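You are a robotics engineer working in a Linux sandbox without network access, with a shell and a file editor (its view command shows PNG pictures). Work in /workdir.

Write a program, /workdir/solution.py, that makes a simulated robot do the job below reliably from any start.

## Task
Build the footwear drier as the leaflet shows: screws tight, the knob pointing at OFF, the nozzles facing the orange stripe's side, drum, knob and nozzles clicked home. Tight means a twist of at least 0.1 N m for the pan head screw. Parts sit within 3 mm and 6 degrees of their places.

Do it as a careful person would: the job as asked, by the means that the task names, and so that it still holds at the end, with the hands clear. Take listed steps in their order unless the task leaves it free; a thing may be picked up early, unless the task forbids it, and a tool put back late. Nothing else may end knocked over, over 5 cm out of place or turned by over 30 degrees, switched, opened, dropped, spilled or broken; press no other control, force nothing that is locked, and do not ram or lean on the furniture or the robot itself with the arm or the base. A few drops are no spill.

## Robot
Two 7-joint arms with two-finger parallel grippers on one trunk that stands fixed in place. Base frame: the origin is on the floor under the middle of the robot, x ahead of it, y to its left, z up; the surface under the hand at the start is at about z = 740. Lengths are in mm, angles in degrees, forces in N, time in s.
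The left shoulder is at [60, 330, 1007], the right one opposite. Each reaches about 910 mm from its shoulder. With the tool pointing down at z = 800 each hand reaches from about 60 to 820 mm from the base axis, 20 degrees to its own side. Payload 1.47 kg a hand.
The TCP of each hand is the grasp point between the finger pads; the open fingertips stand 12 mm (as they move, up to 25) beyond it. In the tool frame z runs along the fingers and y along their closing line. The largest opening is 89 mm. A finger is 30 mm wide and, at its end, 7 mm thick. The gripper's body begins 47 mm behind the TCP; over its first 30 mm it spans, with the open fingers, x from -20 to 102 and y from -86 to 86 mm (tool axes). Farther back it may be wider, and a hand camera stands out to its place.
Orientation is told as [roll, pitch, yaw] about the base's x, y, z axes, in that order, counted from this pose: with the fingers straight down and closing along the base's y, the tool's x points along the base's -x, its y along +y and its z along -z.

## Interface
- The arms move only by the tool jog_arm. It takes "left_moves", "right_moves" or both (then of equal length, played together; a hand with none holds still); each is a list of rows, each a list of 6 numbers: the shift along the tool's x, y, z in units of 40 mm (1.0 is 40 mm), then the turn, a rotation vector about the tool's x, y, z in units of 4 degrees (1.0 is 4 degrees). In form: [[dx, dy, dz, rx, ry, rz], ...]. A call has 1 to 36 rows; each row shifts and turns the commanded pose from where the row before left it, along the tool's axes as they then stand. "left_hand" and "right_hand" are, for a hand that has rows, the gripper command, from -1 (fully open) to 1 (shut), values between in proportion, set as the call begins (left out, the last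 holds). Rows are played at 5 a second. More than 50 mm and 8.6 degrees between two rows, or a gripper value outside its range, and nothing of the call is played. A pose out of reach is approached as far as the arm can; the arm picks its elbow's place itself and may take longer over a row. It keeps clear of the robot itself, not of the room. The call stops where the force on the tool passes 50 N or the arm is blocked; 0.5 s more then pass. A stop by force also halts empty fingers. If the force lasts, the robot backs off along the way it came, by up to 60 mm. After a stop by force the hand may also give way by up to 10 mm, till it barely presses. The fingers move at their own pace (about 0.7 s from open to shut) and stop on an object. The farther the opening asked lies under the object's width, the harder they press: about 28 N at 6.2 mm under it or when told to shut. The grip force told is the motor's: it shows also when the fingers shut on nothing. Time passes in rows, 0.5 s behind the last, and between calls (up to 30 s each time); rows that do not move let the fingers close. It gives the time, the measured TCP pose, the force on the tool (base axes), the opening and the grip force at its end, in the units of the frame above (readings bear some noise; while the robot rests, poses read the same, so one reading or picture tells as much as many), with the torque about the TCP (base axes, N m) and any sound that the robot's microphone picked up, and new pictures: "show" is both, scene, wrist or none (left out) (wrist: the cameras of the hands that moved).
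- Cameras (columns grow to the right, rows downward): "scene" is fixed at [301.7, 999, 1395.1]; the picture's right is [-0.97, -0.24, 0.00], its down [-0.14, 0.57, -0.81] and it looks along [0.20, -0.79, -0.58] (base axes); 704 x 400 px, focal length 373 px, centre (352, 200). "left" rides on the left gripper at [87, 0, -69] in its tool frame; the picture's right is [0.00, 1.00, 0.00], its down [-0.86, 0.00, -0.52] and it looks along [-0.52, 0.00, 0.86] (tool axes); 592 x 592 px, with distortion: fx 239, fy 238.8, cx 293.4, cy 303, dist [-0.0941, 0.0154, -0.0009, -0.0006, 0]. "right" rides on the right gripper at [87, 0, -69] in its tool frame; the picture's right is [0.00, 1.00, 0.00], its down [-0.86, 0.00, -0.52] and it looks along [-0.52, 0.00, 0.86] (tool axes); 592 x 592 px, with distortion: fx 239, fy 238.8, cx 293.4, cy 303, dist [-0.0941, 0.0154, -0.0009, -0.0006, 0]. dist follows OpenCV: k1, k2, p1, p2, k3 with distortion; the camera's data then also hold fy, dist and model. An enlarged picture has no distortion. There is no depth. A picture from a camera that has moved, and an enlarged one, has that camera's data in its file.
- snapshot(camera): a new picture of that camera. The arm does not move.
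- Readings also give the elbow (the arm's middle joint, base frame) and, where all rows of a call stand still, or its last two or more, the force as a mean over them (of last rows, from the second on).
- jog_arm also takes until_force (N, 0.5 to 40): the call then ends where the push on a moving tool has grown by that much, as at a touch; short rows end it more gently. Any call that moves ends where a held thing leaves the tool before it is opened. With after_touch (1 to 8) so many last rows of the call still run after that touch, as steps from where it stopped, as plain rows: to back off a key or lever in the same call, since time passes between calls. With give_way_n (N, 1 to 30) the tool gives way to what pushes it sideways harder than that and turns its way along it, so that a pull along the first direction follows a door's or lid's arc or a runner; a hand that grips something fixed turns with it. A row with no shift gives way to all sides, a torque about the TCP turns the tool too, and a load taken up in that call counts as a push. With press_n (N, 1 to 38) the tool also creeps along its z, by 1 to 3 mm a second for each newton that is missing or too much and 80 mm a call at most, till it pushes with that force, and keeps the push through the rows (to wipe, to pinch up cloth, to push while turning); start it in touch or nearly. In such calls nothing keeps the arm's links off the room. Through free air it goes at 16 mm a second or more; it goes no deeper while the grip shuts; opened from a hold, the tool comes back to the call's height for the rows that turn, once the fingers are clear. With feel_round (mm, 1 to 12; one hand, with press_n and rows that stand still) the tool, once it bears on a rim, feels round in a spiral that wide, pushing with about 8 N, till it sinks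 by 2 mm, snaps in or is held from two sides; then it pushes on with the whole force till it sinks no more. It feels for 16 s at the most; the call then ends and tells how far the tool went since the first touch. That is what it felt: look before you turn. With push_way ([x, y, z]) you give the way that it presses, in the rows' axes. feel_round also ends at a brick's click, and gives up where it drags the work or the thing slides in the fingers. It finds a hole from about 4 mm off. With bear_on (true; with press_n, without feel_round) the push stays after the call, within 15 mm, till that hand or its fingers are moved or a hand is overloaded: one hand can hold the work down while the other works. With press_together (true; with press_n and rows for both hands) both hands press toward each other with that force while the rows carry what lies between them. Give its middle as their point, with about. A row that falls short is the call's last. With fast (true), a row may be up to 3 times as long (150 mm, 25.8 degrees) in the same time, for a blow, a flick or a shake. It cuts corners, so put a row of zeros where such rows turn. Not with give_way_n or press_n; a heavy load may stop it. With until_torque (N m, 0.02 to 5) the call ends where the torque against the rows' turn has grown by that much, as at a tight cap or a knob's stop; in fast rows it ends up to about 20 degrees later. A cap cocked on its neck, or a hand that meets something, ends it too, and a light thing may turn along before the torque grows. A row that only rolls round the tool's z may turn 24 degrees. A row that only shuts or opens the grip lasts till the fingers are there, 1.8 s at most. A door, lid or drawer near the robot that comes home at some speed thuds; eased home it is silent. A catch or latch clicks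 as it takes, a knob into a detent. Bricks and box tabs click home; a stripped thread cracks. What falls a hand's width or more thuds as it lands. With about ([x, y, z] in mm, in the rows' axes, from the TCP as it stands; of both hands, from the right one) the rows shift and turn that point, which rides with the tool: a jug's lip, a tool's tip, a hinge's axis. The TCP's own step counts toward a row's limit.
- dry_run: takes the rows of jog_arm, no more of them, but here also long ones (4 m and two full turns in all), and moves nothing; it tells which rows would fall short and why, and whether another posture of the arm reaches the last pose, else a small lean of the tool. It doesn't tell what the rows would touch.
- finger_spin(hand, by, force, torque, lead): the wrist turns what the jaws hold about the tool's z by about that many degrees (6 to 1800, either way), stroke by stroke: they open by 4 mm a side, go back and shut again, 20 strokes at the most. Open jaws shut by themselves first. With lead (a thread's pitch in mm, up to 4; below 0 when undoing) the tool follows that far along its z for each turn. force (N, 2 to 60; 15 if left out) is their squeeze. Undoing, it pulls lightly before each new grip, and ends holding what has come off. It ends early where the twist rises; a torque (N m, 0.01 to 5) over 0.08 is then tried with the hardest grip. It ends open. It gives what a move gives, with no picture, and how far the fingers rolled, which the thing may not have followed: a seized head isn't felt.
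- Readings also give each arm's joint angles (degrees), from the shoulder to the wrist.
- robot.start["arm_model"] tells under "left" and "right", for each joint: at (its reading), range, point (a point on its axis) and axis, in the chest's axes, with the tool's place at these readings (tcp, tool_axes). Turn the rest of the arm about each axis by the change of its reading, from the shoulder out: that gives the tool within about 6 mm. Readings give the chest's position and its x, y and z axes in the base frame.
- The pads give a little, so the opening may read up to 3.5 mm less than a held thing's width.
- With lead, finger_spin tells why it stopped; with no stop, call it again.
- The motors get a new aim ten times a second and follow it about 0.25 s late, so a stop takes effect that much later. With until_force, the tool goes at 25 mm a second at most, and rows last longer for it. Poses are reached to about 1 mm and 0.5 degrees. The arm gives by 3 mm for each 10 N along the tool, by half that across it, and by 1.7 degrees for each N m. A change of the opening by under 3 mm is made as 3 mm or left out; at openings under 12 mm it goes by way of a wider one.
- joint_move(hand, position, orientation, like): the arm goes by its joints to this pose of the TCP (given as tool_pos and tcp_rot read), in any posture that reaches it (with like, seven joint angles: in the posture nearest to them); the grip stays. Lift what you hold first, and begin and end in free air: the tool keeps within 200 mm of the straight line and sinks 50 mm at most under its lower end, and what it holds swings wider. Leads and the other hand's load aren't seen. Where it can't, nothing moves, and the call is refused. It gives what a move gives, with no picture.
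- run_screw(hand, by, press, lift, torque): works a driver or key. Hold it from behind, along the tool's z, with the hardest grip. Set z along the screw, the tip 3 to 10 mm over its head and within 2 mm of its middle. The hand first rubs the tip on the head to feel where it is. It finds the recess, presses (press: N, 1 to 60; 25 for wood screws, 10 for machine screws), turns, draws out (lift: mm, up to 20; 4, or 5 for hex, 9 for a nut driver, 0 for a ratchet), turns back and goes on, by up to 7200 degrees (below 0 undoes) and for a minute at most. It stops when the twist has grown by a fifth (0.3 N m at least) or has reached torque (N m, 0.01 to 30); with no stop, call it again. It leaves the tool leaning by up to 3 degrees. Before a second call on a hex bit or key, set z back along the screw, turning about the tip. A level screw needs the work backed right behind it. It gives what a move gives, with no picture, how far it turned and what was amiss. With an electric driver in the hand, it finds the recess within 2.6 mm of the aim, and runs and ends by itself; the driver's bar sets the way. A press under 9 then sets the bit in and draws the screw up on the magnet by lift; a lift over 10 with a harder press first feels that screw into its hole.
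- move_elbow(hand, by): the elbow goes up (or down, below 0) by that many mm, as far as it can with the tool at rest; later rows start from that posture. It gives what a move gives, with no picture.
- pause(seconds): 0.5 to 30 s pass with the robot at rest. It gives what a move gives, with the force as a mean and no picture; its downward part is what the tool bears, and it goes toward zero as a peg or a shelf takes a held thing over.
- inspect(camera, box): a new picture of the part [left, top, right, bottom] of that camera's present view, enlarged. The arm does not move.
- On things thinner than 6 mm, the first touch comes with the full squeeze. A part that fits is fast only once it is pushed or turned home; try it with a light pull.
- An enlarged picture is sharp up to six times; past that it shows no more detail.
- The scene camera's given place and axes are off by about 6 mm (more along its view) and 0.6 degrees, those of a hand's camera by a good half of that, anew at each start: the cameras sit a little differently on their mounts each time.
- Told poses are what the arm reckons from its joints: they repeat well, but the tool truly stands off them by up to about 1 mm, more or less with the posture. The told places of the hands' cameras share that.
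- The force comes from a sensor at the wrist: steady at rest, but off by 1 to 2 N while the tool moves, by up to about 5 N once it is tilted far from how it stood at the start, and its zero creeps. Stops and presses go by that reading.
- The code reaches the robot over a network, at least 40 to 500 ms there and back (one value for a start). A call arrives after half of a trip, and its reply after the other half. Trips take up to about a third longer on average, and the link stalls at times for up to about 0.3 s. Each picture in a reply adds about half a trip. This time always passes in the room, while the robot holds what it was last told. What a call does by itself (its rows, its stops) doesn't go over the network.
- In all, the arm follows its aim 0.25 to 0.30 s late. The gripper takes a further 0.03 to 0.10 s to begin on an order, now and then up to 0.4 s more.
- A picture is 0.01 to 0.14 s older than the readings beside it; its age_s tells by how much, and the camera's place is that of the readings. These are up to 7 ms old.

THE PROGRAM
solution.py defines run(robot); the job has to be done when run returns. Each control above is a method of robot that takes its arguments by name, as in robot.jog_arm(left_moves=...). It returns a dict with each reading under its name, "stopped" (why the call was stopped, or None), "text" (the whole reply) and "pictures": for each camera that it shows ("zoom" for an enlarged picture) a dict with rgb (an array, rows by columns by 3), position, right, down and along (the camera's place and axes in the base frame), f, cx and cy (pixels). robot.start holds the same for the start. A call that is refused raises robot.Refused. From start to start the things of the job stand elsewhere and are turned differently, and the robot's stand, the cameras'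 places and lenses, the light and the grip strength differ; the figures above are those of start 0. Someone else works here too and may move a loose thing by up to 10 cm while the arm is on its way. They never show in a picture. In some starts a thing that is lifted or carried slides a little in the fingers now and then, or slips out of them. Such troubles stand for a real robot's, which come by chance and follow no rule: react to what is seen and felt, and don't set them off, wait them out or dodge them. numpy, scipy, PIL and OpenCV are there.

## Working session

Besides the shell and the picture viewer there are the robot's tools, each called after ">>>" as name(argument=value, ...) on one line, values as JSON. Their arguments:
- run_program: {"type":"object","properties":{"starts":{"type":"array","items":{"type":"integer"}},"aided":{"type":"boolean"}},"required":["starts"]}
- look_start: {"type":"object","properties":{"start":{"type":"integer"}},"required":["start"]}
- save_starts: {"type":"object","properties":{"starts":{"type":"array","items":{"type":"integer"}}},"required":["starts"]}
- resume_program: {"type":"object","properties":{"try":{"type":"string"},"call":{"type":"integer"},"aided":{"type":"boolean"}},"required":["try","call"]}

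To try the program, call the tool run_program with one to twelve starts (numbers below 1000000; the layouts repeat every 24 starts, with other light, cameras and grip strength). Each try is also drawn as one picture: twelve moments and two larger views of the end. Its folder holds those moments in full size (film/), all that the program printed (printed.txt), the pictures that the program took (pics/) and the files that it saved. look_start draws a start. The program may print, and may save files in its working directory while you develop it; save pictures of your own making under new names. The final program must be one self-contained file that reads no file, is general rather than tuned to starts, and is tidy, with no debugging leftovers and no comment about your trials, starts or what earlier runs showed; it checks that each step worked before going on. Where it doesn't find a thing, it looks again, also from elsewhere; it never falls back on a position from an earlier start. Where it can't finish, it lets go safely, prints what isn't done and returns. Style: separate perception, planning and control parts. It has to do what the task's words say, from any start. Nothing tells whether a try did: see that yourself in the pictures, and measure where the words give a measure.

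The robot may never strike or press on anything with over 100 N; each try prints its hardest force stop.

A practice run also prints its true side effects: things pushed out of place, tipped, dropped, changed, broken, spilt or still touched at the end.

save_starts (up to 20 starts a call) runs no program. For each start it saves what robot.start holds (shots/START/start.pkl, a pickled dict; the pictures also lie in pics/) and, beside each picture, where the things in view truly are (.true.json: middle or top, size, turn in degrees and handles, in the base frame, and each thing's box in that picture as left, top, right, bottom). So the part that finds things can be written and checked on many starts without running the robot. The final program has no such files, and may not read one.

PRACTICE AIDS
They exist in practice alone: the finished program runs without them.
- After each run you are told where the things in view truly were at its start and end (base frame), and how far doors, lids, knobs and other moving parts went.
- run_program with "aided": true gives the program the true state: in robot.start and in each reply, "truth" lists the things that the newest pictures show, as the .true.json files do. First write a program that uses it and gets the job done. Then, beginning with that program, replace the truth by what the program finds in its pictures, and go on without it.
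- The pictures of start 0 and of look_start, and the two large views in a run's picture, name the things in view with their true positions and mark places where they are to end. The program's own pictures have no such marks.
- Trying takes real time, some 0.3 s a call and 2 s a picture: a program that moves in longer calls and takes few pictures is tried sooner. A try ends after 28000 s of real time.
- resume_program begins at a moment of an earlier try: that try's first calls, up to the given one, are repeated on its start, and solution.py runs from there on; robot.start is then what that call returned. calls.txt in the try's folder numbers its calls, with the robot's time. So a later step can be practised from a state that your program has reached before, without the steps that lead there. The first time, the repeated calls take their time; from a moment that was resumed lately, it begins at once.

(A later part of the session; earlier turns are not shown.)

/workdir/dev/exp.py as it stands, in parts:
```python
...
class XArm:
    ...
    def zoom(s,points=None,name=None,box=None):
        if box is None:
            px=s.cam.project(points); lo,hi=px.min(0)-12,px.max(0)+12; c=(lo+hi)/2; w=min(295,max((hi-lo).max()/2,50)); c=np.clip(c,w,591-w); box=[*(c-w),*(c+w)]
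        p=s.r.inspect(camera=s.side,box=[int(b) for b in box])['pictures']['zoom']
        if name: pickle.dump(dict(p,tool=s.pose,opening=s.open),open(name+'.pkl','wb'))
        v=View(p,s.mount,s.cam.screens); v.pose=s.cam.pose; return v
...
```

>>> run_program(starts=[200,210,212,213,214,215,216,217,218,219,220,221])

```text
start 200: the program ran to its end; ended at 3151 s after 1074 calls; force stops 3, the hardest at 50 N; side effects: none; picture: runs/046_start200/film.png
truly, at the start (base frame, mm): drier case middle [660.0, 136.0, 769.0], turned -176.0 degrees; blower motor middle [467.0, 219.0, 755.0], turned 37.0 degrees; clockwork timer middle [464.0, 348.0, 771.0], turned 173.0 degrees; air filter middle [468.0, -4.0, 760.0], turned -18.0 degrees; heater block middle [416.0, -72.0, 760.0], turned 129.0 degrees; heater block middle [695.0, -323.0, 760.0], turned 51.0 degrees; socket plate middle [657.0, 440.0, 755.0], turned -98.0 degrees; scent pod middle [401.0, 120.0, 752.0], turned -69.0 degrees; long pipe middle [745.0, -217.0, 830.0], turned -80.0 degrees; long pipe middle [733.0, -154.0, 830.0], turned -80.0 degrees; short pipe middle [582.0, -11.0, 790.0], turned -176.0 degrees; short pipe middle [733.0, 284.0, 790.0], turned -94.0 degrees; blower drum middle [470.0, 98.0, 748.0], turned -164.0 degrees; pan head screw middle [458.0, 439.0, 756.0], turned 8.0 degrees; pan head screw middle [537.0, 360.0, 744.0], turned 93.0 degrees; timer knob middle [392.0, 343.0, 748.0], turned -155.0 degrees
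truly, at the end (base frame, mm): drier case middle [554.0, 214.0, 769.0], turned -176.0 degrees; socket plate middle [554.0, 214.0, 807.0], turned -176.0 degrees; scent pod middle [557.0, 169.0, 810.0], turned 47.0 degrees; long pipe middle [488.0, 158.0, 878.0], turned -37.0 degrees; long pipe middle [628.0, 169.0, 878.0], turned -36.0 degrees; short pipe middle [481.0, 258.0, 848.0], turned -148.0 degrees; short pipe middle [620.0, 269.0, 848.0], turned -84.0 degrees; pan head screw middle [458.0, 206.0, 792.0], turned 12.0 degrees; pan head screw middle [650.0, 221.0, 792.0], turned -52.0 degrees; timer knob middle [550.0, 262.0, 808.0], turned -175.0 degrees; air nozzle middle [480.0, 268.0, 908.0], turned -175.0 degrees; air nozzle middle [619.0, 279.0, 908.0], turned -176.0 degrees; air nozzle middle [487.0, 168.0, 968.0], turned -175.0 degrees; air nozzle middle [627.0, 179.0, 968.0], turned -175.0 degrees; cross screwdriver middle [465.0, 489.0, 854.0], turned -101.0 degrees; tool stand middle [437.0, 459.0, 782.0], turned -88.0 degrees
Trying again to click the drum on the motor, as the fingers shut to 0 mm on the drum.
Trying again to tighten the screws, as the screw does not get tight.
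The footwear drier is built.

start 210: the program ran to its end; ended at 2388 s after 992 calls; force stops 3, the hardest at 50 N; side effects: none; picture: runs/046_start210/film.png
truly, at the start (base frame, mm): drier case middle [626.0, 160.0, 769.0], turned -91.0 degrees; blower motor middle [629.0, 319.0, 755.0], turned 142.0 degrees; clockwork timer middle [534.0, 321.0, 771.0], turned 88.0 degrees; air filter middle [444.0, 40.0, 760.0], turned -26.0 degrees; heater block middle [456.0, -57.0, 760.0], turned -46.0 degrees; heater block middle [633.0, -81.0, 760.0], turned 153.0 degrees; socket plate middle [636.0, 535.0, 755.0], turned 88.0 degrees; scent pod middle [759.0, 252.0, 752.0], turned -52.0 degrees; long pipe middle [821.0, -196.0, 830.0], turned -95.0 degrees; long pipe middle [827.0, -132.0, 830.0], turned -95.0 degrees; short pipe middle [513.0, -288.0, 790.0], turned -27.0 degrees; short pipe middle [750.0, 39.0, 790.0], turned 144.0 degrees; blower drum middle [429.0, 251.0, 748.0], turned -27.0 degrees; pan head screw middle [523.0, 600.0, 744.0], turned -11.0 degrees; pan head screw middle [421.0, 541.0, 756.0], turned -180.0 degrees; timer knob middle [412.0, 376.0, 748.0], turned -29.0 degrees
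truly, at the end (base frame, mm): drier case middle [550.0, 176.0, 769.0], turned -106.0 degrees; socket plate middle [550.0, 176.0, 807.0], turned -106.0 degrees; scent pod middle [593.0, 164.0, 810.0], turned -68.0 degrees; long pipe middle [579.0, 95.0, 878.0], turned -12.0 degrees; long pipe middle [618.0, 229.0, 878.0], turned -54.0 degrees; short pipe middle [482.0, 123.0, 848.0], turned 33.0 degrees; short pipe middle [522.0, 257.0, 848.0], turned 103.0 degrees; pan head screw middle [577.0, 268.0, 792.0], turned 35.0 degrees; pan head screw middle [523.0, 84.0, 792.0], turned 130.0 degrees; timer knob middle [503.0, 189.0, 808.0], turned -104.0 degrees; air nozzle middle [473.0, 125.0, 908.0], turned -106.0 degrees; air nozzle middle [513.0, 260.0, 908.0], turned -106.0 degrees; air nozzle middle [569.0, 97.0, 968.0], turned -105.0 degrees; air nozzle middle [609.0, 232.0, 968.0], turned -106.0 degrees; cross screwdriver middle [467.0, 532.0, 854.0], turned -92.0 degrees; tool stand middle [446.0, 497.0, 782.0], turned -76.0 degrees
The footwear drier is built.

start 212: the program ran to its end; ended at 2572 s after 1180 calls; force stops 1, the hardest at 50 N; side effects: none; picture: runs/046_start212/film.png
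truly, at the start (base frame, mm): drier case middle [691.0, 199.0, 769.0], turned 176.0 degrees; blower motor middle [564.0, 57.0, 755.0], turned 37.0 degrees; clockwork timer middle [482.0, -233.0, 771.0], turned 111.0 degrees; air filter middle [583.0, -29.0, 760.0], turned 5.0 degrees; heater block middle [493.0, -98.0, 760.0], turned -2.0 degrees; heater block middle [591.0, -86.0, 760.0], turned -171.0 degrees; socket plate middle [709.0, 490.0, 755.0], turned -105.0 degrees; scent pod middle [484.0, 102.0, 752.0], turned -63.0 degrees; long pipe middle [827.0, -142.0, 830.0], turned -78.0 degrees; long pipe middle [813.0, -80.0, 830.0], turned -78.0 degrees; short pipe middle [571.0, -305.0, 790.0], turned -59.0 degrees; short pipe middle [771.0, -247.0, 790.0], turned -163.0 degrees; blower drum middle [500.0, 263.0, 748.0], turned -91.0 degrees; pan head screw middle [494.0, 592.0, 744.0], turned -146.0 degrees; pan head screw middle [488.0, 363.0, 744.0], turned -108.0 degrees; timer knob middle [532.0, 365.0, 748.0], turned 162.0 degrees
truly, at the end (base frame, mm): drier case middle [553.0, 226.0, 769.0], turned 178.0 degrees; socket plate middle [553.0, 226.0, 807.0], turned 178.0 degrees; scent pod middle [551.0, 182.0, 810.0], turned 7.0 degrees; long pipe middle [481.0, 179.0, 878.0], turned -71.0 degrees; long pipe middle [621.0, 173.0, 878.0], turned -40.0 degrees; short pipe middle [485.0, 279.0, 848.0], turned 9.0 degrees; short pipe middle [625.0, 273.0, 848.0], turned -99.0 degrees; pan head screw middle [457.0, 230.0, 792.0], turned -77.0 degrees; pan head screw middle [649.0, 223.0, 792.0], turned -37.0 degrees; timer knob middle [554.0, 275.0, 808.0], turned 178.0 degrees; air nozzle middle [485.0, 289.0, 908.0], turned 178.0 degrees; air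 nozzle middle [625.0, 283.0, 908.0], turned 178.0 degrees; air nozzle middle [482.0, 188.0, 968.0], turned 178.0 degrees; air nozzle middle [621.0, 183.0, 968.0], turned 178.0 degrees; cross screwdriver middle [548.0, 526.0, 854.0], turned -94.0 degrees; tool stand middle [516.0, 498.0, 782.0], turned -95.0 degrees
Trying again to put the heaters in, as the left arm fell 1 mm short (stopped in row 2 (left hand): the held thing left the tool; the commanded pose is now the measured one).
Trying again to tighten the screws, as the screw and the screwdriver's tip are not both seen.
Trying again to tighten the screws, as the screw does not get tight.
Trying again to click the nozzles on, facing the stripe, as the nozzle slipped out of the fingers.
The footwear drier is built.

start 213: the program ran to its end; ended at 3212 s after 1491 calls; force stops 0; side effects: none; picture: runs/046_start213/film.png
truly, at the start (base frame, mm): drier case middle [640.0, 186.0, 769.0], turned 100.0 degrees; blower motor middle [590.0, 346.0, 755.0], turned 83.0 degrees; clockwork timer middle [518.0, -244.0, 771.0], turned 146.0 degrees; air filter middle [449.0, 27.0, 760.0], turned -25.0 degrees; heater block middle [619.0, -103.0, 760.0], turned -162.0 degrees; heater block middle [463.0, -106.0, 760.0], turned -34.0 degrees; socket plate middle [657.0, 512.0, 755.0], turned 63.0 degrees; scent pod middle [447.0, 315.0, 752.0], turned 178.0 degrees; long pipe middle [710.0, -226.0, 830.0], turned -90.0 degrees; long pipe middle [710.0, -162.0, 830.0], turned -90.0 degrees; short pipe middle [908.0, -208.0, 790.0], turned 149.0 degrees; short pipe middle [815.0, -150.0, 790.0], turned 81.0 degrees; blower drum middle [473.0, 138.0, 748.0], turned -52.0 degrees; pan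 head screw middle [474.0, 611.0, 744.0], turned 159.0 degrees; pan head screw middle [485.0, 380.0, 744.0], turned -72.0 degrees; timer knob middle [415.0, 216.0, 748.0], turned 125.0 degrees
truly, at the end (base frame, mm): drier case middle [561.0, 174.0, 769.0], turned 86.0 degrees; socket plate middle [561.0, 173.0, 807.0], turned 86.0 degrees; scent pod middle [515.0, 176.0, 810.0], turned 63.0 degrees; long pipe middle [506.0, 107.0, 878.0], turned -61.0 degrees; long pipe middle [515.0, 247.0, 878.0], turned -138.0 degrees; short pipe middle [615.0, 240.0, 848.0], turned -64.0 degrees; pan head screw middle [567.0, 269.0, 792.0], turned 45.0 degrees; timer knob middle [609.0, 170.0, 808.0], turned 86.0 degrees; air nozzle middle [625.0, 239.0, 908.0], turned 86.0 degrees; air nozzle middle [615.0, 100.0, 908.0], turned 86.0 degrees; air nozzle middle [525.0, 246.0, 968.0], turned 86.0 degrees; air nozzle middle [516.0, 106.0, 968.0], turned 86.0 degrees; cross screwdriver middle [494.0, 530.0, 854.0], turned -89.0 degrees; tool stand middle [462.0, 503.0, 782.0], turned -95.0 degrees
Trying again to click the drum on the motor, as the fingers shut to 0 mm on the drum.
Trying again to tighten the screws, as the screw and the screwdriver's tip are not both seen.
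Trying again to put the pipes in, as the long pipe sits badly in the fingers.
Trying again to put the pipes in, as the short pipe is not in its seat.
The footwear drier is built.

start 214: the program ran to its end; ended at 2263 s after 938 calls; force stops 2, the hardest at 52 N; side effects: none; picture: runs/046_start214/film.png
truly, at the start (base frame, mm): drier case middle [617.0, 153.0, 769.0], turned -104.0 degrees; blower motor middle [432.0, 329.0, 755.0], turned -133.0 degrees; clockwork timer middle [361.0, 178.0, 771.0], turned -89.0 degrees; air filter middle [427.0, 3.0, 760.0], turned 15.0 degrees; heater block middle [421.0, -169.0, 760.0], turned 68.0 degrees; heater block middle [403.0, 68.0, 760.0], turned -61.0 degrees; socket plate middle [653.0, 443.0, 755.0], turned -83.0 degrees; scent pod middle [366.0, 331.0, 752.0], turned -33.0 degrees; long pipe middle [665.0, -226.0, 830.0], turned -90.0 degrees; long pipe middle [665.0, -162.0, 830.0], turned -90.0 degrees; short pipe middle [343.0, 28.0, 790.0], turned 73.0 degrees; short pipe middle [771.0, -67.0, 790.0], turned 49.0 degrees; blower drum middle [453.0, 143.0, 748.0], turned -83.0 degrees; pan head screw middle [362.0, 420.0, 744.0], turned 166.0 degrees; pan head screw middle [410.0, 454.0, 744.0], turned 159.0 degrees; timer knob middle [389.0, 250.0, 748.0], turned 128.0 degrees
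truly, at the end (base frame, mm): drier case middle [602.0, 169.0, 769.0], turned -104.0 degrees; socket plate middle [602.0, 169.0, 807.0], turned -104.0 degrees; scent pod middle [645.0, 158.0, 810.0], turned -82.0 degrees; long pipe middle [633.0, 89.0, 878.0], turned -33.0 degrees; long pipe middle [668.0, 225.0, 878.0], turned -11.0 degrees; short pipe middle [571.0, 249.0, 848.0], turned 179.0 degrees; short pipe middle [536.0, 114.0, 848.0], turned 33.0 degrees; pan head screw middle [578.0, 76.0, 792.0], turned -127.0 degrees; pan head screw middle [626.0, 262.0, 792.0], turned 60.0 degrees; timer knob middle [555.0, 182.0, 808.0], turned -104.0 degrees; air nozzle middle [562.0, 252.0, 908.0], turned -104.0 degrees; air nozzle middle [624.0, 91.0, 968.0], turned -104.0 degrees; air nozzle middle [527.0, 116.0, 908.0], turned -104.0 degrees; air nozzle middle [659.0, 227.0, 968.0], turned -104.0 degrees; cross screwdriver middle [458.0, 591.0, 854.0], turned -82.0 degrees; tool stand middle [430.0, 560.0, 782.0], turned -88.0 degrees
Trying again to put the screws in their holes, as the screw slipped out of the fingers.
The footwear drier is built.

start 215: the program ran to its end; ended at 2318 s after 1019 calls; force stops 1, the hardest at 50 N; side effects: none; picture: runs/046_start215/film.png
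truly, at the start (base frame, mm): drier case middle [630.0, 150.0, 769.0], turned -90.0 degrees; blower motor middle [762.0, 215.0, 755.0], turned -139.0 degrees; clockwork timer middle [441.0, -94.0, 771.0], turned -76.0 degrees; air filter middle [528.0, 13.0, 760.0], turned 8.0 degrees; heater block middle [808.0, -146.0, 760.0], turned -72.0 degrees; heater block middle [397.0, 78.0, 760.0], turned -89.0 degrees; socket plate middle [689.0, 442.0, 755.0], turned 75.0 degrees; scent pod middle [544.0, 406.0, 752.0], turned -155.0 degrees; long pipe middle [701.0, -216.0, 830.0], turned -89.0 degrees; long pipe middle [700.0, -152.0, 830.0], turned -89.0 degrees; short pipe middle [474.0, -186.0, 790.0], turned -8.0 degrees; short pipe middle [765.0, 28.0, 790.0], turned 163.0 degrees; blower drum middle [489.0, 87.0, 748.0], turned 4.0 degrees; pan head screw middle [497.0, 408.0, 744.0], turned -104.0 degrees; pan head screw middle [460.0, 256.0, 744.0], turned 3.0 degrees; timer knob middle [509.0, 256.0, 748.0], turned 165.0 degrees
truly, at the end (base frame, mm): drier case middle [569.0, 195.0, 769.0], turned -105.0 degrees; socket plate middle [570.0, 195.0, 807.0], turned -105.0 degrees; scent pod middle [613.0, 184.0, 810.0], turned 166.0 degrees; long pipe middle [636.0, 250.0, 878.0], turned -16.0 degrees; long pipe middle [600.0, 114.0, 878.0], turned -61.0 degrees; short pipe middle [504.0, 140.0, 848.0], turned 30.0 degrees; short pipe middle [539.0, 275.0, 848.0], turned -132.0 degrees; pan head screw middle [594.0, 288.0, 792.0], turned 43.0 degrees; pan head screw middle [545.0, 102.0, 792.0], turned 27.0 degrees; timer knob middle [522.0, 208.0, 808.0], turned -105.0 degrees; air nozzle middle [627.0, 252.0, 968.0], turned -104.0 degrees; air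 nozzle middle [591.0, 117.0, 968.0], turned -104.0 degrees; air nozzle middle [494.0, 142.0, 908.0], turned -104.0 degrees; air nozzle middle [530.0, 277.0, 908.0], turned -104.0 degrees; cross screwdriver middle [524.0, 551.0, 854.0], turned -88.0 degrees; tool stand middle [490.0, 529.0, 782.0], turned -102.0 degrees
Trying again to put the motor in its ring, as the motor slipped out of the fingers.
Trying again to put the screws in their holes, as the screw slipped out of the fingers.
Trying again to put the scent pod in, as the pod slipped out of the fingers.
Trying again to put the pipes in, as the long pipe slipped out of the fingers.
The footwear drier is built.

start 216: the program ran to its end; ended at 2508 s after 1148 calls; force stops 1, the hardest at 50 N; side effects: none; picture: runs/046_start216/film.png
truly, at the start (base frame, mm): drier case middle [693.0, 137.0, 769.0], turned 93.0 degrees; blower motor middle [554.0, 74.0, 755.0], turned -84.0 degrees; clockwork timer middle [407.0, 290.0, 771.0], turned 99.0 degrees; air filter middle [451.0, 46.0, 760.0], turned -29.0 degrees; heater block middle [532.0, 156.0, 760.0], turned 17.0 degrees; heater block middle [416.0, -130.0, 760.0], turned -77.0 degrees; socket plate middle [650.0, 458.0, 755.0], turned 179.0 degrees; scent pod middle [502.0, 382.0, 752.0], turned -112.0 degrees; long pipe middle [722.0, -224.0, 830.0], turned -88.0 degrees; long pipe middle [720.0, -160.0, 830.0], turned -88.0 degrees; short pipe middle [700.0, -347.0, 790.0], turned 9.0 degrees; short pipe middle [480.0, 195.0, 790.0], turned 31.0 degrees; blower drum middle [403.0, 202.0, 748.0], turned -160.0 degrees; pan head screw middle [512.0, 646.0, 744.0], turned 103.0 degrees; pan head screw middle [464.0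, 589.0, 744.0], turned -103.0 degrees; timer knob middle [565.0, 260.0, 748.0], turned 122.0 degrees
truly, at the end (base frame, mm): drier case middle [603.0, 227.0, 769.0], turned 93.0 degrees; socket plate middle [603.0, 227.0, 807.0], turned 93.0 degrees; scent pod middle [558.0, 225.0, 810.0], turned 153.0 degrees; long pipe middle [551.0, 295.0, 878.0], turned -93.0 degrees; long pipe middle [556.0, 155.0, 878.0], turned -24.0 degrees; short pipe middle [650.0, 299.0, 848.0], turned 2.0 degrees; short pipe middle [656.0, 159.0, 848.0], turned -74.0 degrees; pan head screw middle [599.0, 323.0, 792.0], turned 154.0 degrees; pan head screw middle [607.0, 131.0, 792.0], turned -24.0 degrees; timer knob middle [650.0, 229.0, 808.0], turned 92.0 degrees; air nozzle middle [666.0, 159.0, 908.0], turned 92.0 degrees; air nozzle middle [660.0, 299.0, 908.0], turned 92.0 degrees; air nozzle middle [560.0, 295.0, 968.0], turned 93.0 degrees; air nozzle middle [566.0, 155.0, 968.0], turned 93.0 degrees; cross screwdriver middle [496.0, 534.0, 854.0], turned -104.0 degrees; tool stand middle [471.0, 502.0, 782.0], turned -87.0 degrees
Trying again to put the screws in their holes, as the screw slipped out of the fingers.
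Trying again to put the screws in their holes, as the screw is not in its seat.
Trying again to put the screwdriver back, as the screwdriver does not go into its seat.
Trying again to click the knob on, pointing at OFF, as the knob slipped out of the fingers.
The footwear drier is built.

start 217: the program ran to its end; ended at 2194 s after 962 calls; force stops 0; side effects: none; picture: runs/046_start217/film.png
truly, at the start (base frame, mm): drier case middle [683.0, 215.0, 769.0], turned -92.0 degrees; blower motor middle [402.0, 159.0, 755.0], turned 94.0 degrees; clockwork timer middle [508.0, -41.0, 771.0], turned -86.0 degrees; air filter middle [494.0, 50.0, 760.0], turned 27.0 degrees; heater block middle [479.0, 148.0, 760.0], turned 119.0 degrees; heater block middle [551.0, -221.0, 760.0], turned 20.0 degrees; socket plate middle [718.0, 459.0, 755.0], turned -88.0 degrees; scent pod middle [435.0, 402.0, 752.0], turned -179.0 degrees; long pipe middle [706.0, -187.0, 830.0], turned -90.0 degrees; long pipe middle [706.0, -123.0, 830.0], turned -90.0 degrees; short pipe middle [785.0, -42.0, 790.0], turned 153.0 degrees; short pipe middle [708.0, 71.0, 783.0], turned -170.0 degrees; blower drum middle [482.0, 225.0, 748.0], turned 28.0 degrees; pan head screw middle [446.0, 477.0, 744.0], turned 166.0 degrees; pan head screw middle [492.0, 552.0, 756.0], turned 65.0 degrees; timer knob middle [522.0, 382.0, 748.0], turned -12.0 degrees
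truly, at the end (base frame, mm): drier case middle [550.0, 216.0, 769.0], turned -92.0 degrees; socket plate middle [551.0, 216.0, 807.0], turned -92.0 degrees; scent pod middle [595.0, 214.0, 810.0], turned 155.0 degrees; long pipe middle [598.0, 144.0, 878.0], turned -37.0 degrees; long pipe middle [603.0, 284.0, 878.0], turned -95.0 degrees; short pipe middle [503.0, 287.0, 848.0], turned -176.0 degrees; short pipe middle [498.0, 148.0, 848.0], turned -122.0 degrees; pan head screw middle [554.0, 311.0, 792.0], turned -95.0 degrees; timer knob middle [502.0, 218.0, 808.0], turned -92.0 degrees; air nozzle middle [494.0, 288.0, 908.0], turned -92.0 degrees; air nozzle middle [489.0, 148.0, 908.0], turned -92.0 degrees; air nozzle middle [588.0, 144.0, 968.0], turned -91.0 degrees; air nozzle middle [593.0, 284.0, 968.0], turned -92.0 degrees; cross screwdriver middle [494.0, 627.0, 854.0], turned -69.0 degrees; tool stand middle [474.0, 593.0, 782.0], turned -79.0 degrees
Trying again to put the filter and the timer in, as the filter sits badly in the fingers.
The footwear drier is built.

start 218: the program ran to its end; ended at 2190 s after 858 calls; force stops 0; side effects: none; picture: runs/046_start218/film.png
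truly, at the start (base frame, mm): drier case middle [641.0, 339.0, 769.0], turned 105.0 degrees; blower motor middle [441.0, 350.0, 755.0], turned 57.0 degrees; clockwork timer middle [555.0, 552.0, 771.0], turned -161.0 degrees; air filter middle [537.0, 166.0, 760.0], turned 6.0 degrees; heater block middle [468.0, 18.0, 760.0], turned -88.0 degrees; heater block middle [505.0, 72.0, 760.0], turned -31.0 degrees; socket plate middle [688.0, 599.0, 755.0], turned 90.0 degrees; scent pod middle [510.0, 756.0, 752.0], turned 61.0 degrees; long pipe middle [673.0, -132.0, 830.0], turned -87.0 degrees; long pipe middle [670.0, -68.0, 830.0], turned -87.0 degrees; short pipe middle [810.0, 32.0, 790.0], turned -131.0 degrees; short pipe middle [568.0, 113.0, 790.0], turned -23.0 degrees; blower drum middle [469.0, 238.0, 748.0], turned 52.0 degrees; pan head screw middle [574.0, 720.0, 744.0], turned -44.0 degrees; pan head screw middle [505.0, 521.0, 744.0], turned -85.0 degrees; timer knob middle [417.0, 501.0, 748.0], turned -33.0 degrees
truly, at the end (base frame, mm): drier case middle [597.0, 338.0, 769.0], turned 106.0 degrees; socket plate middle [597.0, 338.0, 807.0], turned 106.0 degrees; long pipe middle [530.0, 393.0, 878.0], turned -117.0 degrees; long pipe middle [567.0, 257.0, 878.0], turned -37.0 degrees; short pipe middle [626.0, 419.0, 848.0], turned -179.0 degrees; short pipe middle [664.0, 284.0, 848.0], turned 7.0 degrees; pan head screw middle [571.0, 431.0, 792.0], turned -43.0 degrees; timer knob middle [642.0, 351.0, 808.0], turned 86.0 degrees; air nozzle middle [635.0, 422.0, 908.0], turned 107.0 degrees; air nozzle middle [673.0, 287.0, 908.0], turned 105.0 degrees; air nozzle middle [539.0, 395.0, 968.0], turned 106.0 degrees; air nozzle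 middle [577.0, 260.0, 968.0], turned 105.0 degrees; cross screwdriver middle [486.0, 643.0, 854.0], turned -106.0 degrees; tool stand middle [457.0, 616.0, 782.0], turned -95.0 degrees
The footwear drier is built.

start 219: the program ran to its end; ended at 2234 s after 919 calls; force stops 0; side effects: none; picture: runs/046_start219/film.png
truly, at the start (base frame, mm): drier case middle [642.0, 128.0, 769.0], turned -94.0 degrees; blower motor middle [435.0, 377.0, 755.0], turned 168.0 degrees; clockwork timer middle [443.0, 114.0, 771.0], turned 91.0 degrees; air filter middle [459.0, 63.0, 760.0], turned -17.0 degrees; heater block middle [827.0, -94.0, 760.0], turned 42.0 degrees; heater block middle [519.0, -70.0, 760.0], turned -153.0 degrees; socket plate middle [704.0, 426.0, 755.0], turned 89.0 degrees; scent pod middle [383.0, 488.0, 752.0], turned 59.0 degrees; long pipe middle [715.0, -241.0, 830.0], turned -91.0 degrees; long pipe middle [716.0, -177.0, 830.0], turned -91.0 degrees; short pipe middle [724.0, -318.0, 790.0], turned -92.0 degrees; short pipe middle [706.0, 276.0, 790.0], turned 173.0 degrees; blower drum middle [494.0, 225.0, 748.0], turned 106.0 degrees; pan head screw middle [455.0, 645.0, 744.0], turned -49.0 degrees; pan head screw middle [513.0, 481.0, 756.0], turned 88.0 degrees; timer knob middle [429.0, 295.0, 748.0], turned -165.0 degrees
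truly, at the end (base frame, mm): drier case middle [550.0, 170.0, 769.0], turned -95.0 degrees; socket plate middle [551.0, 171.0, 807.0], turned -95.0 degrees; scent pod middle [595.0, 167.0, 810.0], turned 45.0 degrees; long pipe middle [595.0, 97.0, 878.0], turned -62.0 degrees; long pipe middle [606.0, 236.0, 878.0], turned -17.0 degrees; short pipe middle [495.0, 105.0, 848.0], turned -50.0 degrees; short pipe middle [507.0, 245.0, 848.0], turned 96.0 degrees; pan head screw middle [558.0, 266.0, 792.0], turned -47.0 degrees; timer knob middle [502.0, 175.0, 808.0], turned -96.0 degrees; air nozzle middle [485.0, 106.0, 908.0], turned -94.0 degrees; air nozzle middle [497.0, 245.0, 908.0], turned -94.0 degrees; air nozzle middle [585.0, 98.0, 968.0], turned -94.0 degrees; air nozzle middle [597.0, 237.0, 968.0], turned -95.0 degrees; cross screwdriver middle [498.0, 544.0, 854.0], turned -80.0 degrees; tool stand middle [475.0, 511.0, 782.0], turned -80.0 degrees
Trying again to put the motor in its ring, as the fingers shut to 0 mm on the motor.
Trying again to put the screws in their holes, as the screw is not in its seat.
Trying again to put the scent pod in, as no way is found to bring the pod to its seat.
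The footwear drier is built.

start 220: the program ran to its end; ended at 2401 s after 1091 calls; force stops 0; side effects: none; picture: runs/046_start220/film.png
truly, at the start (base frame, mm): drier case middle [648.0, 238.0, 769.0], turned -91.0 degrees; blower motor middle [453.0, 19.0, 755.0], turned 149.0 degrees; clockwork timer middle [434.0, 442.0, 771.0], turned 91.0 degrees; air filter middle [505.0, 118.0, 760.0], turned -19.0 degrees; heater block middle [405.0, -132.0, 760.0], turned 141.0 degrees; heater block middle [491.0, 245.0, 760.0], turned 167.0 degrees; socket plate middle [686.0, 504.0, 755.0], turned 86.0 degrees; scent pod middle [511.0, 334.0, 752.0], turned -98.0 degrees; long pipe middle [737.0, -164.0, 830.0], turned -94.0 degrees; long pipe middle [741.0, -100.0, 830.0], turned -94.0 degrees; short pipe middle [700.0, 90.0, 790.0], turned -53.0 degrees; short pipe middle [664.0, -132.0, 790.0], turned 174.0 degrees; blower drum middle [395.0, 218.0, 748.0], turned 16.0 degrees; pan head screw middle [513.0, 689.0, 744.0], turned -110.0 degrees; pan head screw middle [415.0, 507.0, 744.0], turned -136.0 degrees; timer knob middle [507.0, 484.0, 748.0], turned 151.0 degrees
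truly, at the end (base frame, mm): drier case middle [616.0, 257.0, 769.0], turned -89.0 degrees; socket plate middle [616.0, 257.0, 807.0], turned -89.0 degrees; scent pod middle [661.0, 258.0, 810.0], turned -92.0 degrees; long pipe middle [667.0, 188.0, 878.0], turned -66.0 degrees; long pipe middle [666.0, 328.0, 878.0], turned -103.0 degrees; short pipe middle [566.0, 327.0, 848.0], turned 1.0 degrees; short pipe middle [567.0, 187.0, 848.0], turned -111.0 degrees; pan head screw middle [617.0, 161.0, 792.0], turned -146.0 degrees; pan head screw middle [615.0, 353.0, 792.0], turned 46.0 degrees; timer knob middle [568.0, 257.0, 808.0], turned -89.0 degrees; air nozzle middle [558.0, 186.0, 908.0], turned -89.0 degrees; air nozzle middle [658.0, 188.0, 968.0], turned -90.0 degrees; air nozzle middle [557.0, 326.0, 908.0], turned -88.0 degrees; air nozzle middle [656.0, 328.0, 968.0], turned -89.0 degrees; cross screwdriver middle [494.0, 620.0, 854.0], turned -119.0 degrees; tool stand middle [458.0, 600.0, 782.0], turned -108.0 degrees
Trying again to tighten the screws, as the screw and the screwdriver's tip are not both seen.
Trying again to put the pipes in, as the right arm fell 4 mm short (out of reach).
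Trying again to put the pipes in, as the long pipe slipped out of the fingers.
Trying again to click the nozzles on, facing the stripe, as the nozzle has not clicked.
Trying again to click the nozzles on, facing the stripe, as the nozzle slipped out of the fingers.
The footwear drier is built.

start 221: the program ran to its end; ended at 2546 s after 990 calls; force stops 0; side effects: none; picture: runs/046_start221/film.png
truly, at the start (base frame, mm): drier case middle [680.0, 250.0, 769.0], turned -90.0 degrees; blower motor middle [475.0, 375.0, 755.0], turned -179.0 degrees; clockwork timer middle [532.0, 301.0, 771.0], turned -62.0 degrees; air filter middle [479.0, 103.0, 760.0], turned -21.0 degrees; heater block middle [499.0, -9.0, 760.0], turned -129.0 degrees; heater block middle [572.0, -55.0, 760.0], turned -135.0 degrees; socket plate middle [713.0, 519.0, 755.0], turned 82.0 degrees; scent pod middle [489.0, 435.0, 752.0], turned -135.0 degrees; long pipe middle [760.0, -126.0, 830.0], turned -90.0 degrees; long pipe middle [760.0, -62.0, 830.0], turned -90.0 degrees; short pipe middle [861.0, -31.0, 790.0], turned -144.0 degrees; short pipe middle [559.0, 33.0, 790.0], turned 104.0 degrees; blower drum middle [532.0, 202.0, 748.0], turned -73.0 degrees; pan head screw middle [503.0, 684.0, 744.0], turned 20.0 degrees; pan head screw middle [428.0, 473.0, 744.0], turned 169.0 degrees; timer knob middle [564.0, 433.0, 748.0], turned 54.0 degrees
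truly, at the end (base frame, mm): drier case middle [608.0, 277.0, 769.0], turned -90.0 degrees; socket plate middle [608.0, 276.0, 807.0], turned -90.0 degrees; scent pod middle [653.0, 277.0, 810.0], turned -156.0 degrees; long pipe middle [658.0, 207.0, 878.0], turned -90.0 degrees; long pipe middle [658.0, 346.0, 878.0], turned -11.0 degrees; short pipe middle [558.0, 206.0, 848.0], turned -155.0 degrees; short pipe middle [558.0, 346.0, 848.0], turned -144.0 degrees; pan head screw middle [607.0, 373.0, 792.0], turned 73.0 degrees; pan head screw middle [609.0, 181.0, 792.0], turned 119.0 degrees; timer knob middle [560.0, 277.0, 808.0], turned -87.0 degrees; air nozzle middle [548.0, 346.0, 908.0], turned -90.0 degrees; air nozzle middle [649.0, 206.0, 968.0], turned -89.0 degrees; air nozzle middle [549.0, 206.0, 908.0], turned -90.0 degrees; air nozzle middle [648.0, 346.0, 968.0], turned -89.0 degrees; cross screwdriver middle [556.0, 597.0, 854.0], turned -113.0 degrees; tool stand middle [524.0, 573.0, 782.0], turned -101.0 degrees
Trying again to put the filter and the timer in, as the timer slipped out of the fingers.
Trying again to put the screws in their holes, as the screw slipped out of the fingers.
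The footwear drier is built.
```

```bash
cd /workdir; ls runs/046_start218; ls runs/046_start218/pics | wc -l; cat dev/last.py dev/sheet.py dev/replay.py; tail -30 runs/046_start218/calls.txt
```

```text
calls.txt
film
film.png
pics
printed.txt
solution.py
418
"""last.py RUN [n]: the last pictures that a run took, as one sheet"""
import sys,glob,cv2,numpy as np,os
run=sys.argv[1]; n=int(sys.argv[2]) if len(sys.argv)>2 else 15
fs=sorted(glob.glob('/workdir/runs/%s/pics/*.png'%run),key=lambda f:int(os.path.basename(f).split('_')[0]))[-n:]
ims=[cv2.putText(cv2.resize(cv2.imread(f),(320,320),interpolation=cv2.INTER_AREA),os.path.basename(f)[:-4],(4,14),0,0.45,(0,0,255),1) for f in fs]
ims+=[np.zeros_like(ims[0])]*(-len(ims)%5)
cv2.imwrite('/tmp/v.png',np.vstack([np.hstack(ims[i:i+5]) for i in range(0,len(ims),5)]))
"""sheet.py RUN first last [step] [size]: pictures of a run by their numbers, as one sheet"""
import sys,glob,cv2,numpy as np,os
run=sys.argv[1]; a,b=int(sys.argv[2]),int(sys.argv[3]); step=int(sys.argv[4]) if len(sys.argv)>4 else 1; S=int(sys.argv[5]) if len(sys.argv)>5 else 266
num=lambda f:int(os.path.basename(f).split('_')[0])
fs=[f for f in sorted(glob.glob('/workdir/runs/%s/pics/*%s.png'%(run,os.environ.get('K',''))),key=num) if a<=num(f)<=b][::step]
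ims=[cv2.putText(cv2.resize(cv2.imread(f),(S,S),interpolation=cv2.INTER_AREA),os.path.basename(f)[:-4],(4,14),0,0.45,(0,0,255),1) for f in fs]
n=1600//S; ims+=[np.zeros_like(ims[0])]*(-len(ims)%n); print(len(fs))
cv2.imwrite('/tmp/v.png',np.vstack([np.hstack(ims[i:i+n]) for i in range(0,len(ims),n)]))
"""exec(open('/workdir/dev/replay.py').read()); W,thing,views,truth,arms = replay('028_start0',601)"""
import sys; sys.path.insert(0,'/workdir/dev')
from load import *
load(globals(),'70')
_NAMES = {'drier case': CASE, 'socket plate': PLATE, 'blower motor': MOTOR, 'blower drum': DRUM, 'heater block': HEATER, 'air filter': FILTER, 'clockwork timer': TIMER, 'scent pod': POD, 'timer knob': KNOB, 'long pipe': LONG_PIPE, 'short pipe': SHORT_PIPE, 'pan head screw': SCREW, 'air nozzle': NOZZLE}
def wrap(d): return (d + 180) % 360 - 180
def dumps(run,tag=''): return sorted(glob.glob('/workdir/runs/%s/d/*_%s*.pkl'%(run,tag)))
def replay(run,n=None,tag=''):
    f=run if n is None else glob.glob('/workdir/runs/%s/d/%04d_%s*.pkl'%(run,n,tag))[0]
    d=pickle.load(open(f,'rb')); st=d['state']; W=World(); W.edges=st['edges']
    arms=[Arm.__new__(Arm) for _ in st['arms']]; de=lambda r: None if r is None else (arms if r[0]=='a' else W.things)[r[1]]
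    for t,(l,b,fo,*more) in zip(W.things,st['things']):
        t.local,t.base,t.found=l,de(b),fo
        if more: t.__dict__.update(more[0])
    for a,x in zip(arms,st['arms']): a.__dict__.update(x); a.load=de(x['load'])
    views=[]
    for x in d['views']:
        v=View.__new__(View); v.__dict__.update(x); v.rgb=cv2.imdecode(x['rgb'],1); v.screens=[Body(hand_shape(o),p) for p,o in x['screens']]
        if x['labels'] is not None: v.labels=cv2.imdecode(x['labels'],0)
        views.append(v)
    for v in views:
        if 'subject' not in v.__dict__: v.subject=None if v.labels is not None else W.things[d['index']].heart
    W.st=st
    J=Job.__new__(Job); H=Hands.__new__(Hands); H.holster=Seat(DRIVER, W.one(JIG), shift(*HOLSTER, 11.5), entry=73); H.arms=arms; H.world=W; H.misses=collections.Counter(); H.shunned=st['shunned']
    g=globals(); w0,h0=g['World'],g['Hands']; g['World']=lambda: W; g['Hands']=lambda *a: H
    try: J.__init__(None)
    finally: g['World'],g['Hands']=w0,h0
    for s,(t,c) in zip([s for _,_,ss in J.steps for s in ss if s],st['seats']): s.thing,s.sunk=de(t),c
    W.job=J
    return W,None if d['index'] is None else W.things[d['index']],views,d['truth'],arms
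def err(thing,truth):
    c=[t for t in truth if _NAMES.get(t['name']) is thing.kind]
    if not c: return None
    t=min(c,key=lambda t: norm(t['centre']-thing.centre))
    return np.r_[thing.centre-t['centre'],wrap(heading(thing.pose[:3,0])-t['yaw']) if len(thing.kind.spins)==1 else 0,angle_between(thing.pose[:3,2],Z)-t.get('tilt',0)]
829 2130.1 s snapshot
830 2130.8 s inspect
831 2131.4 s inspect
832 2137.4 s jog_arm
833 2138.8 s pause
834 2139.2 s snapshot
835 2139.9 s inspect
836 2140.5 s inspect
837 2141.1 s inspect
838 2141.6 s inspect
839 2142.2 s inspect
840 2142.8 s inspect
841 2143.3 s inspect
842 2144.0 s inspect
843 2144.6 s inspect
844 2145.3 s inspect
845 2152.4 s jog_arm
846 2153.9 s move_elbow
847 2160.0 s jog_arm
848 2161.4 s pause
849 2161.8 s snapshot
850 2162.3 s inspect
851 2165.5 s jog_arm
852 2172.0 s jog_arm
853 2174.6 s move_elbow
854 2180.0 s jog_arm
855 2181.3 s pause
856 2181.7 s snapshot
857 2182.4 s inspect
858 2190.3 s jog_arm
```

View /workdir/runs/046_start218/film.png

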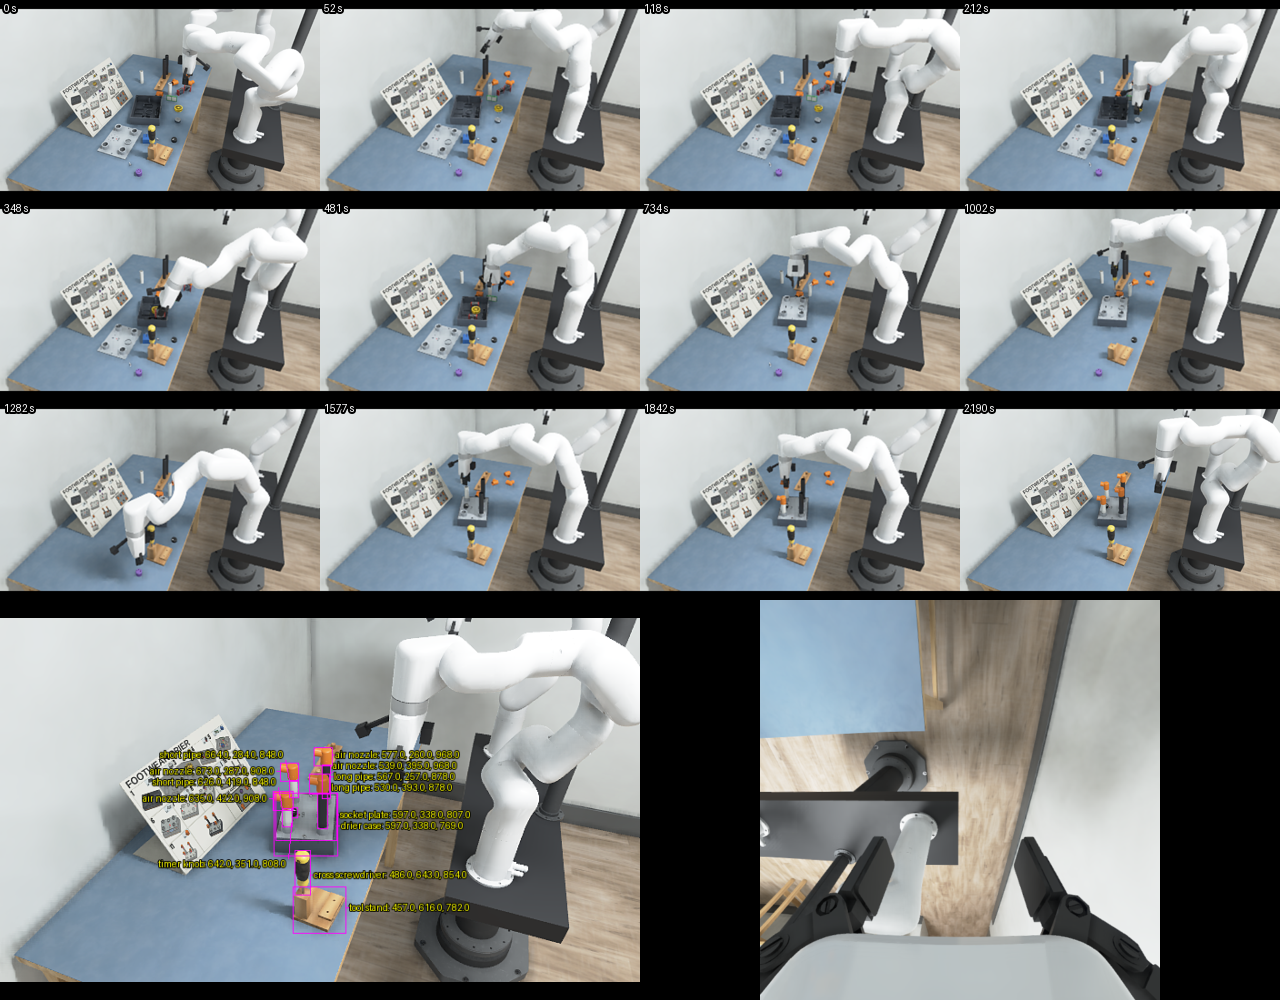

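```bash
cd /workdir; awk '$2>1290 && $2<1480' runs/046_start218/calls.txt | tr '\n' ';' | cut -c1-3000; echo; ls runs/046_start218/pics | grep png | sed -n 120,160p | tr '\n' ' '; ls runs/046_start218/pics | grep json | head -3; cat runs/046_start218/pics/$(ls runs/046_start218/pics | grep json | sed -n 130p)
```

```text
464 1291.7 s jog_arm;465 1293.0 s jog_arm;466 1295.2 s jog_arm;467 1302.0 s jog_arm;468 1303.6 s jog_arm;469 1305.1 s pause;470 1305.5 s snapshot;471 1306.1 s inspect;472 1307.9 s jog_arm;473 1311.6 s jog_arm;474 1315.0 s jog_arm;475 1317.9 s jog_arm;476 1319.7 s jog_arm;477 1321.0 s jog_arm;478 1322.3 s jog_arm;479 1323.9 s pause;480 1324.4 s snapshot;481 1325.1 s inspect;482 1330.1 s jog_arm;483 1331.5 s pause;484 1331.9 s snapshot;485 1332.6 s inspect;486 1334.3 s jog_arm;487 1335.4 s jog_arm;488 1338.9 s jog_arm;489 1340.5 s jog_arm;490 1341.8 s jog_arm;491 1348.2 s jog_arm;492 1349.3 s jog_arm;493 1350.7 s pause;494 1351.2 s snapshot;495 1351.8 s inspect;496 1353.5 s jog_arm;497 1358.4 s jog_arm;498 1361.8 s jog_arm;499 1364.7 s jog_arm;500 1366.5 s jog_arm;501 1368.0 s jog_arm;502 1369.6 s jog_arm;503 1371.0 s pause;504 1371.3 s snapshot;505 1372.0 s inspect;506 1378.3 s jog_arm;507 1382.8 s jog_arm;508 1386.1 s jog_arm;509 1389.4 s jog_arm;510 1392.8 s jog_arm;511 1395.7 s jog_arm;512 1397.0 s jog_arm;513 1398.3 s jog_arm;514 1399.8 s pause;515 1400.2 s snapshot;516 1400.8 s inspect;517 1408.0 s jog_arm;518 1409.1 s jog_arm;519 1410.2 s jog_arm;520 1411.6 s pause;521 1412.0 s snapshot;522 1412.7 s inspect;523 1415.9 s jog_arm;524 1419.3 s jog_arm;525 1420.7 s jog_arm;526 1422.0 s jog_arm;527 1427.4 s jog_arm;528 1428.6 s jog_arm;529 1430.0 s pause;530 1430.3 s snapshot;531 1430.9 s inspect;532 1432.8 s jog_arm;533 1439.6 s jog_arm;534 1443.0 s jog_arm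;535 1445.8 s jog_arm;536 1447.6 s jog_arm;537 1448.9 s jog_arm;538 1450.5 s jog_arm;539 1451.9 s pause;540 1452.3 s snapshot;541 1453.0 s inspect;542 1459.9 s jog_arm;543 1461.8 s jog_arm;544 1463.2 s pause;545 1463.6 s snapshot;546 1464.2 s inspect;547 1465.8 s jog_arm;548 1469.2 s jog_arm;549 1470.5 s jog_arm;550 1472.0 s jog_arm;551 1476.7 s jog_arm;

523_left.png 524_zoom.png 533_left.png 534_zoom.png 537_left.png 538_zoom.png 548_left.png 549_zoom.png 558_left.png 559_zoom.png 569_left.png 570_zoom.png 575_left.png 576_zoom.png 585_left.png 586_zoom.png 595_left.png 596_zoom.png 600_left.png 601_zoom.png 610_left.png 611_zoom.png 630_left.png 631_zoom.png 636_left.png 637_zoom.png 645_left.png 646_zoom.png 655_left.png 656_zoom.png 662_left.png 663_zoom.png 672_left.png 673_zoom.png 682_left.png 683_zoom.png 688_left.png 689_zoom.png 697_left.png 698_zoom.png 708_left.png 000_left.json
000_right.json
000_scene.json
{"position": [724.7, 350.8, 969.0], "right": [-0.0013, -1.0, -0.003], "down": [-0.8482, -0.0005, 0.5297], "along": [-0.5297, 0.0031, -0.8482], "f": 239.0, "cx": 293.4, "cy": 303.0, "fy": 238.8, "dist": [-0.0941, 0.0154, -0.0009, -0.0006, 0], "model": "radial", "age_s": 0.035}
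```

```bash
cd /workdir; python3 - <<'E'
import cv2,numpy as np
fs=['595_left','596_zoom','600_left','601_zoom','610_left','611_zoom']
import glob,os
L=sorted(glob.glob('runs/046_start218/pics/*zoom.png'),key=lambda f:int(os.path.basename(f).split('_')[0]))
print([os.path.basename(f)[:3] for f in L])
E
K=zoom python3 dev/sheet.py 046_start218 480 590 1 400
```

```text
['061', '069', '076', '097', '101', '106', '116', '127', '133', '143', '154', '166', '173', '186', '199', '210', '221', '227', '236', '247', '252', '262', '274', '280', '289', '300', '304', '305', '306', '307', '308', '309', '316', '336', '340', '351', '362', '377', '387', '393', '405', '414', '419', '429', '441', '446', '452', '463', '467', '475', '489', '493', '497', '508', '515', '524', '534', '538', '549', '559', '570', '576', '586', '596', '601', '611', '631', '637', '646', '656', '663', '673', '683', '689', '698', '709', '717', '740', '745', '754', '765', '774', '795', '803', '812', '833', '838', '850', '862', '870', '888', '892', '893', '897', '898', '899', '900', '901', '902', '903', '904', '905', '906', '913', '920']
13
```

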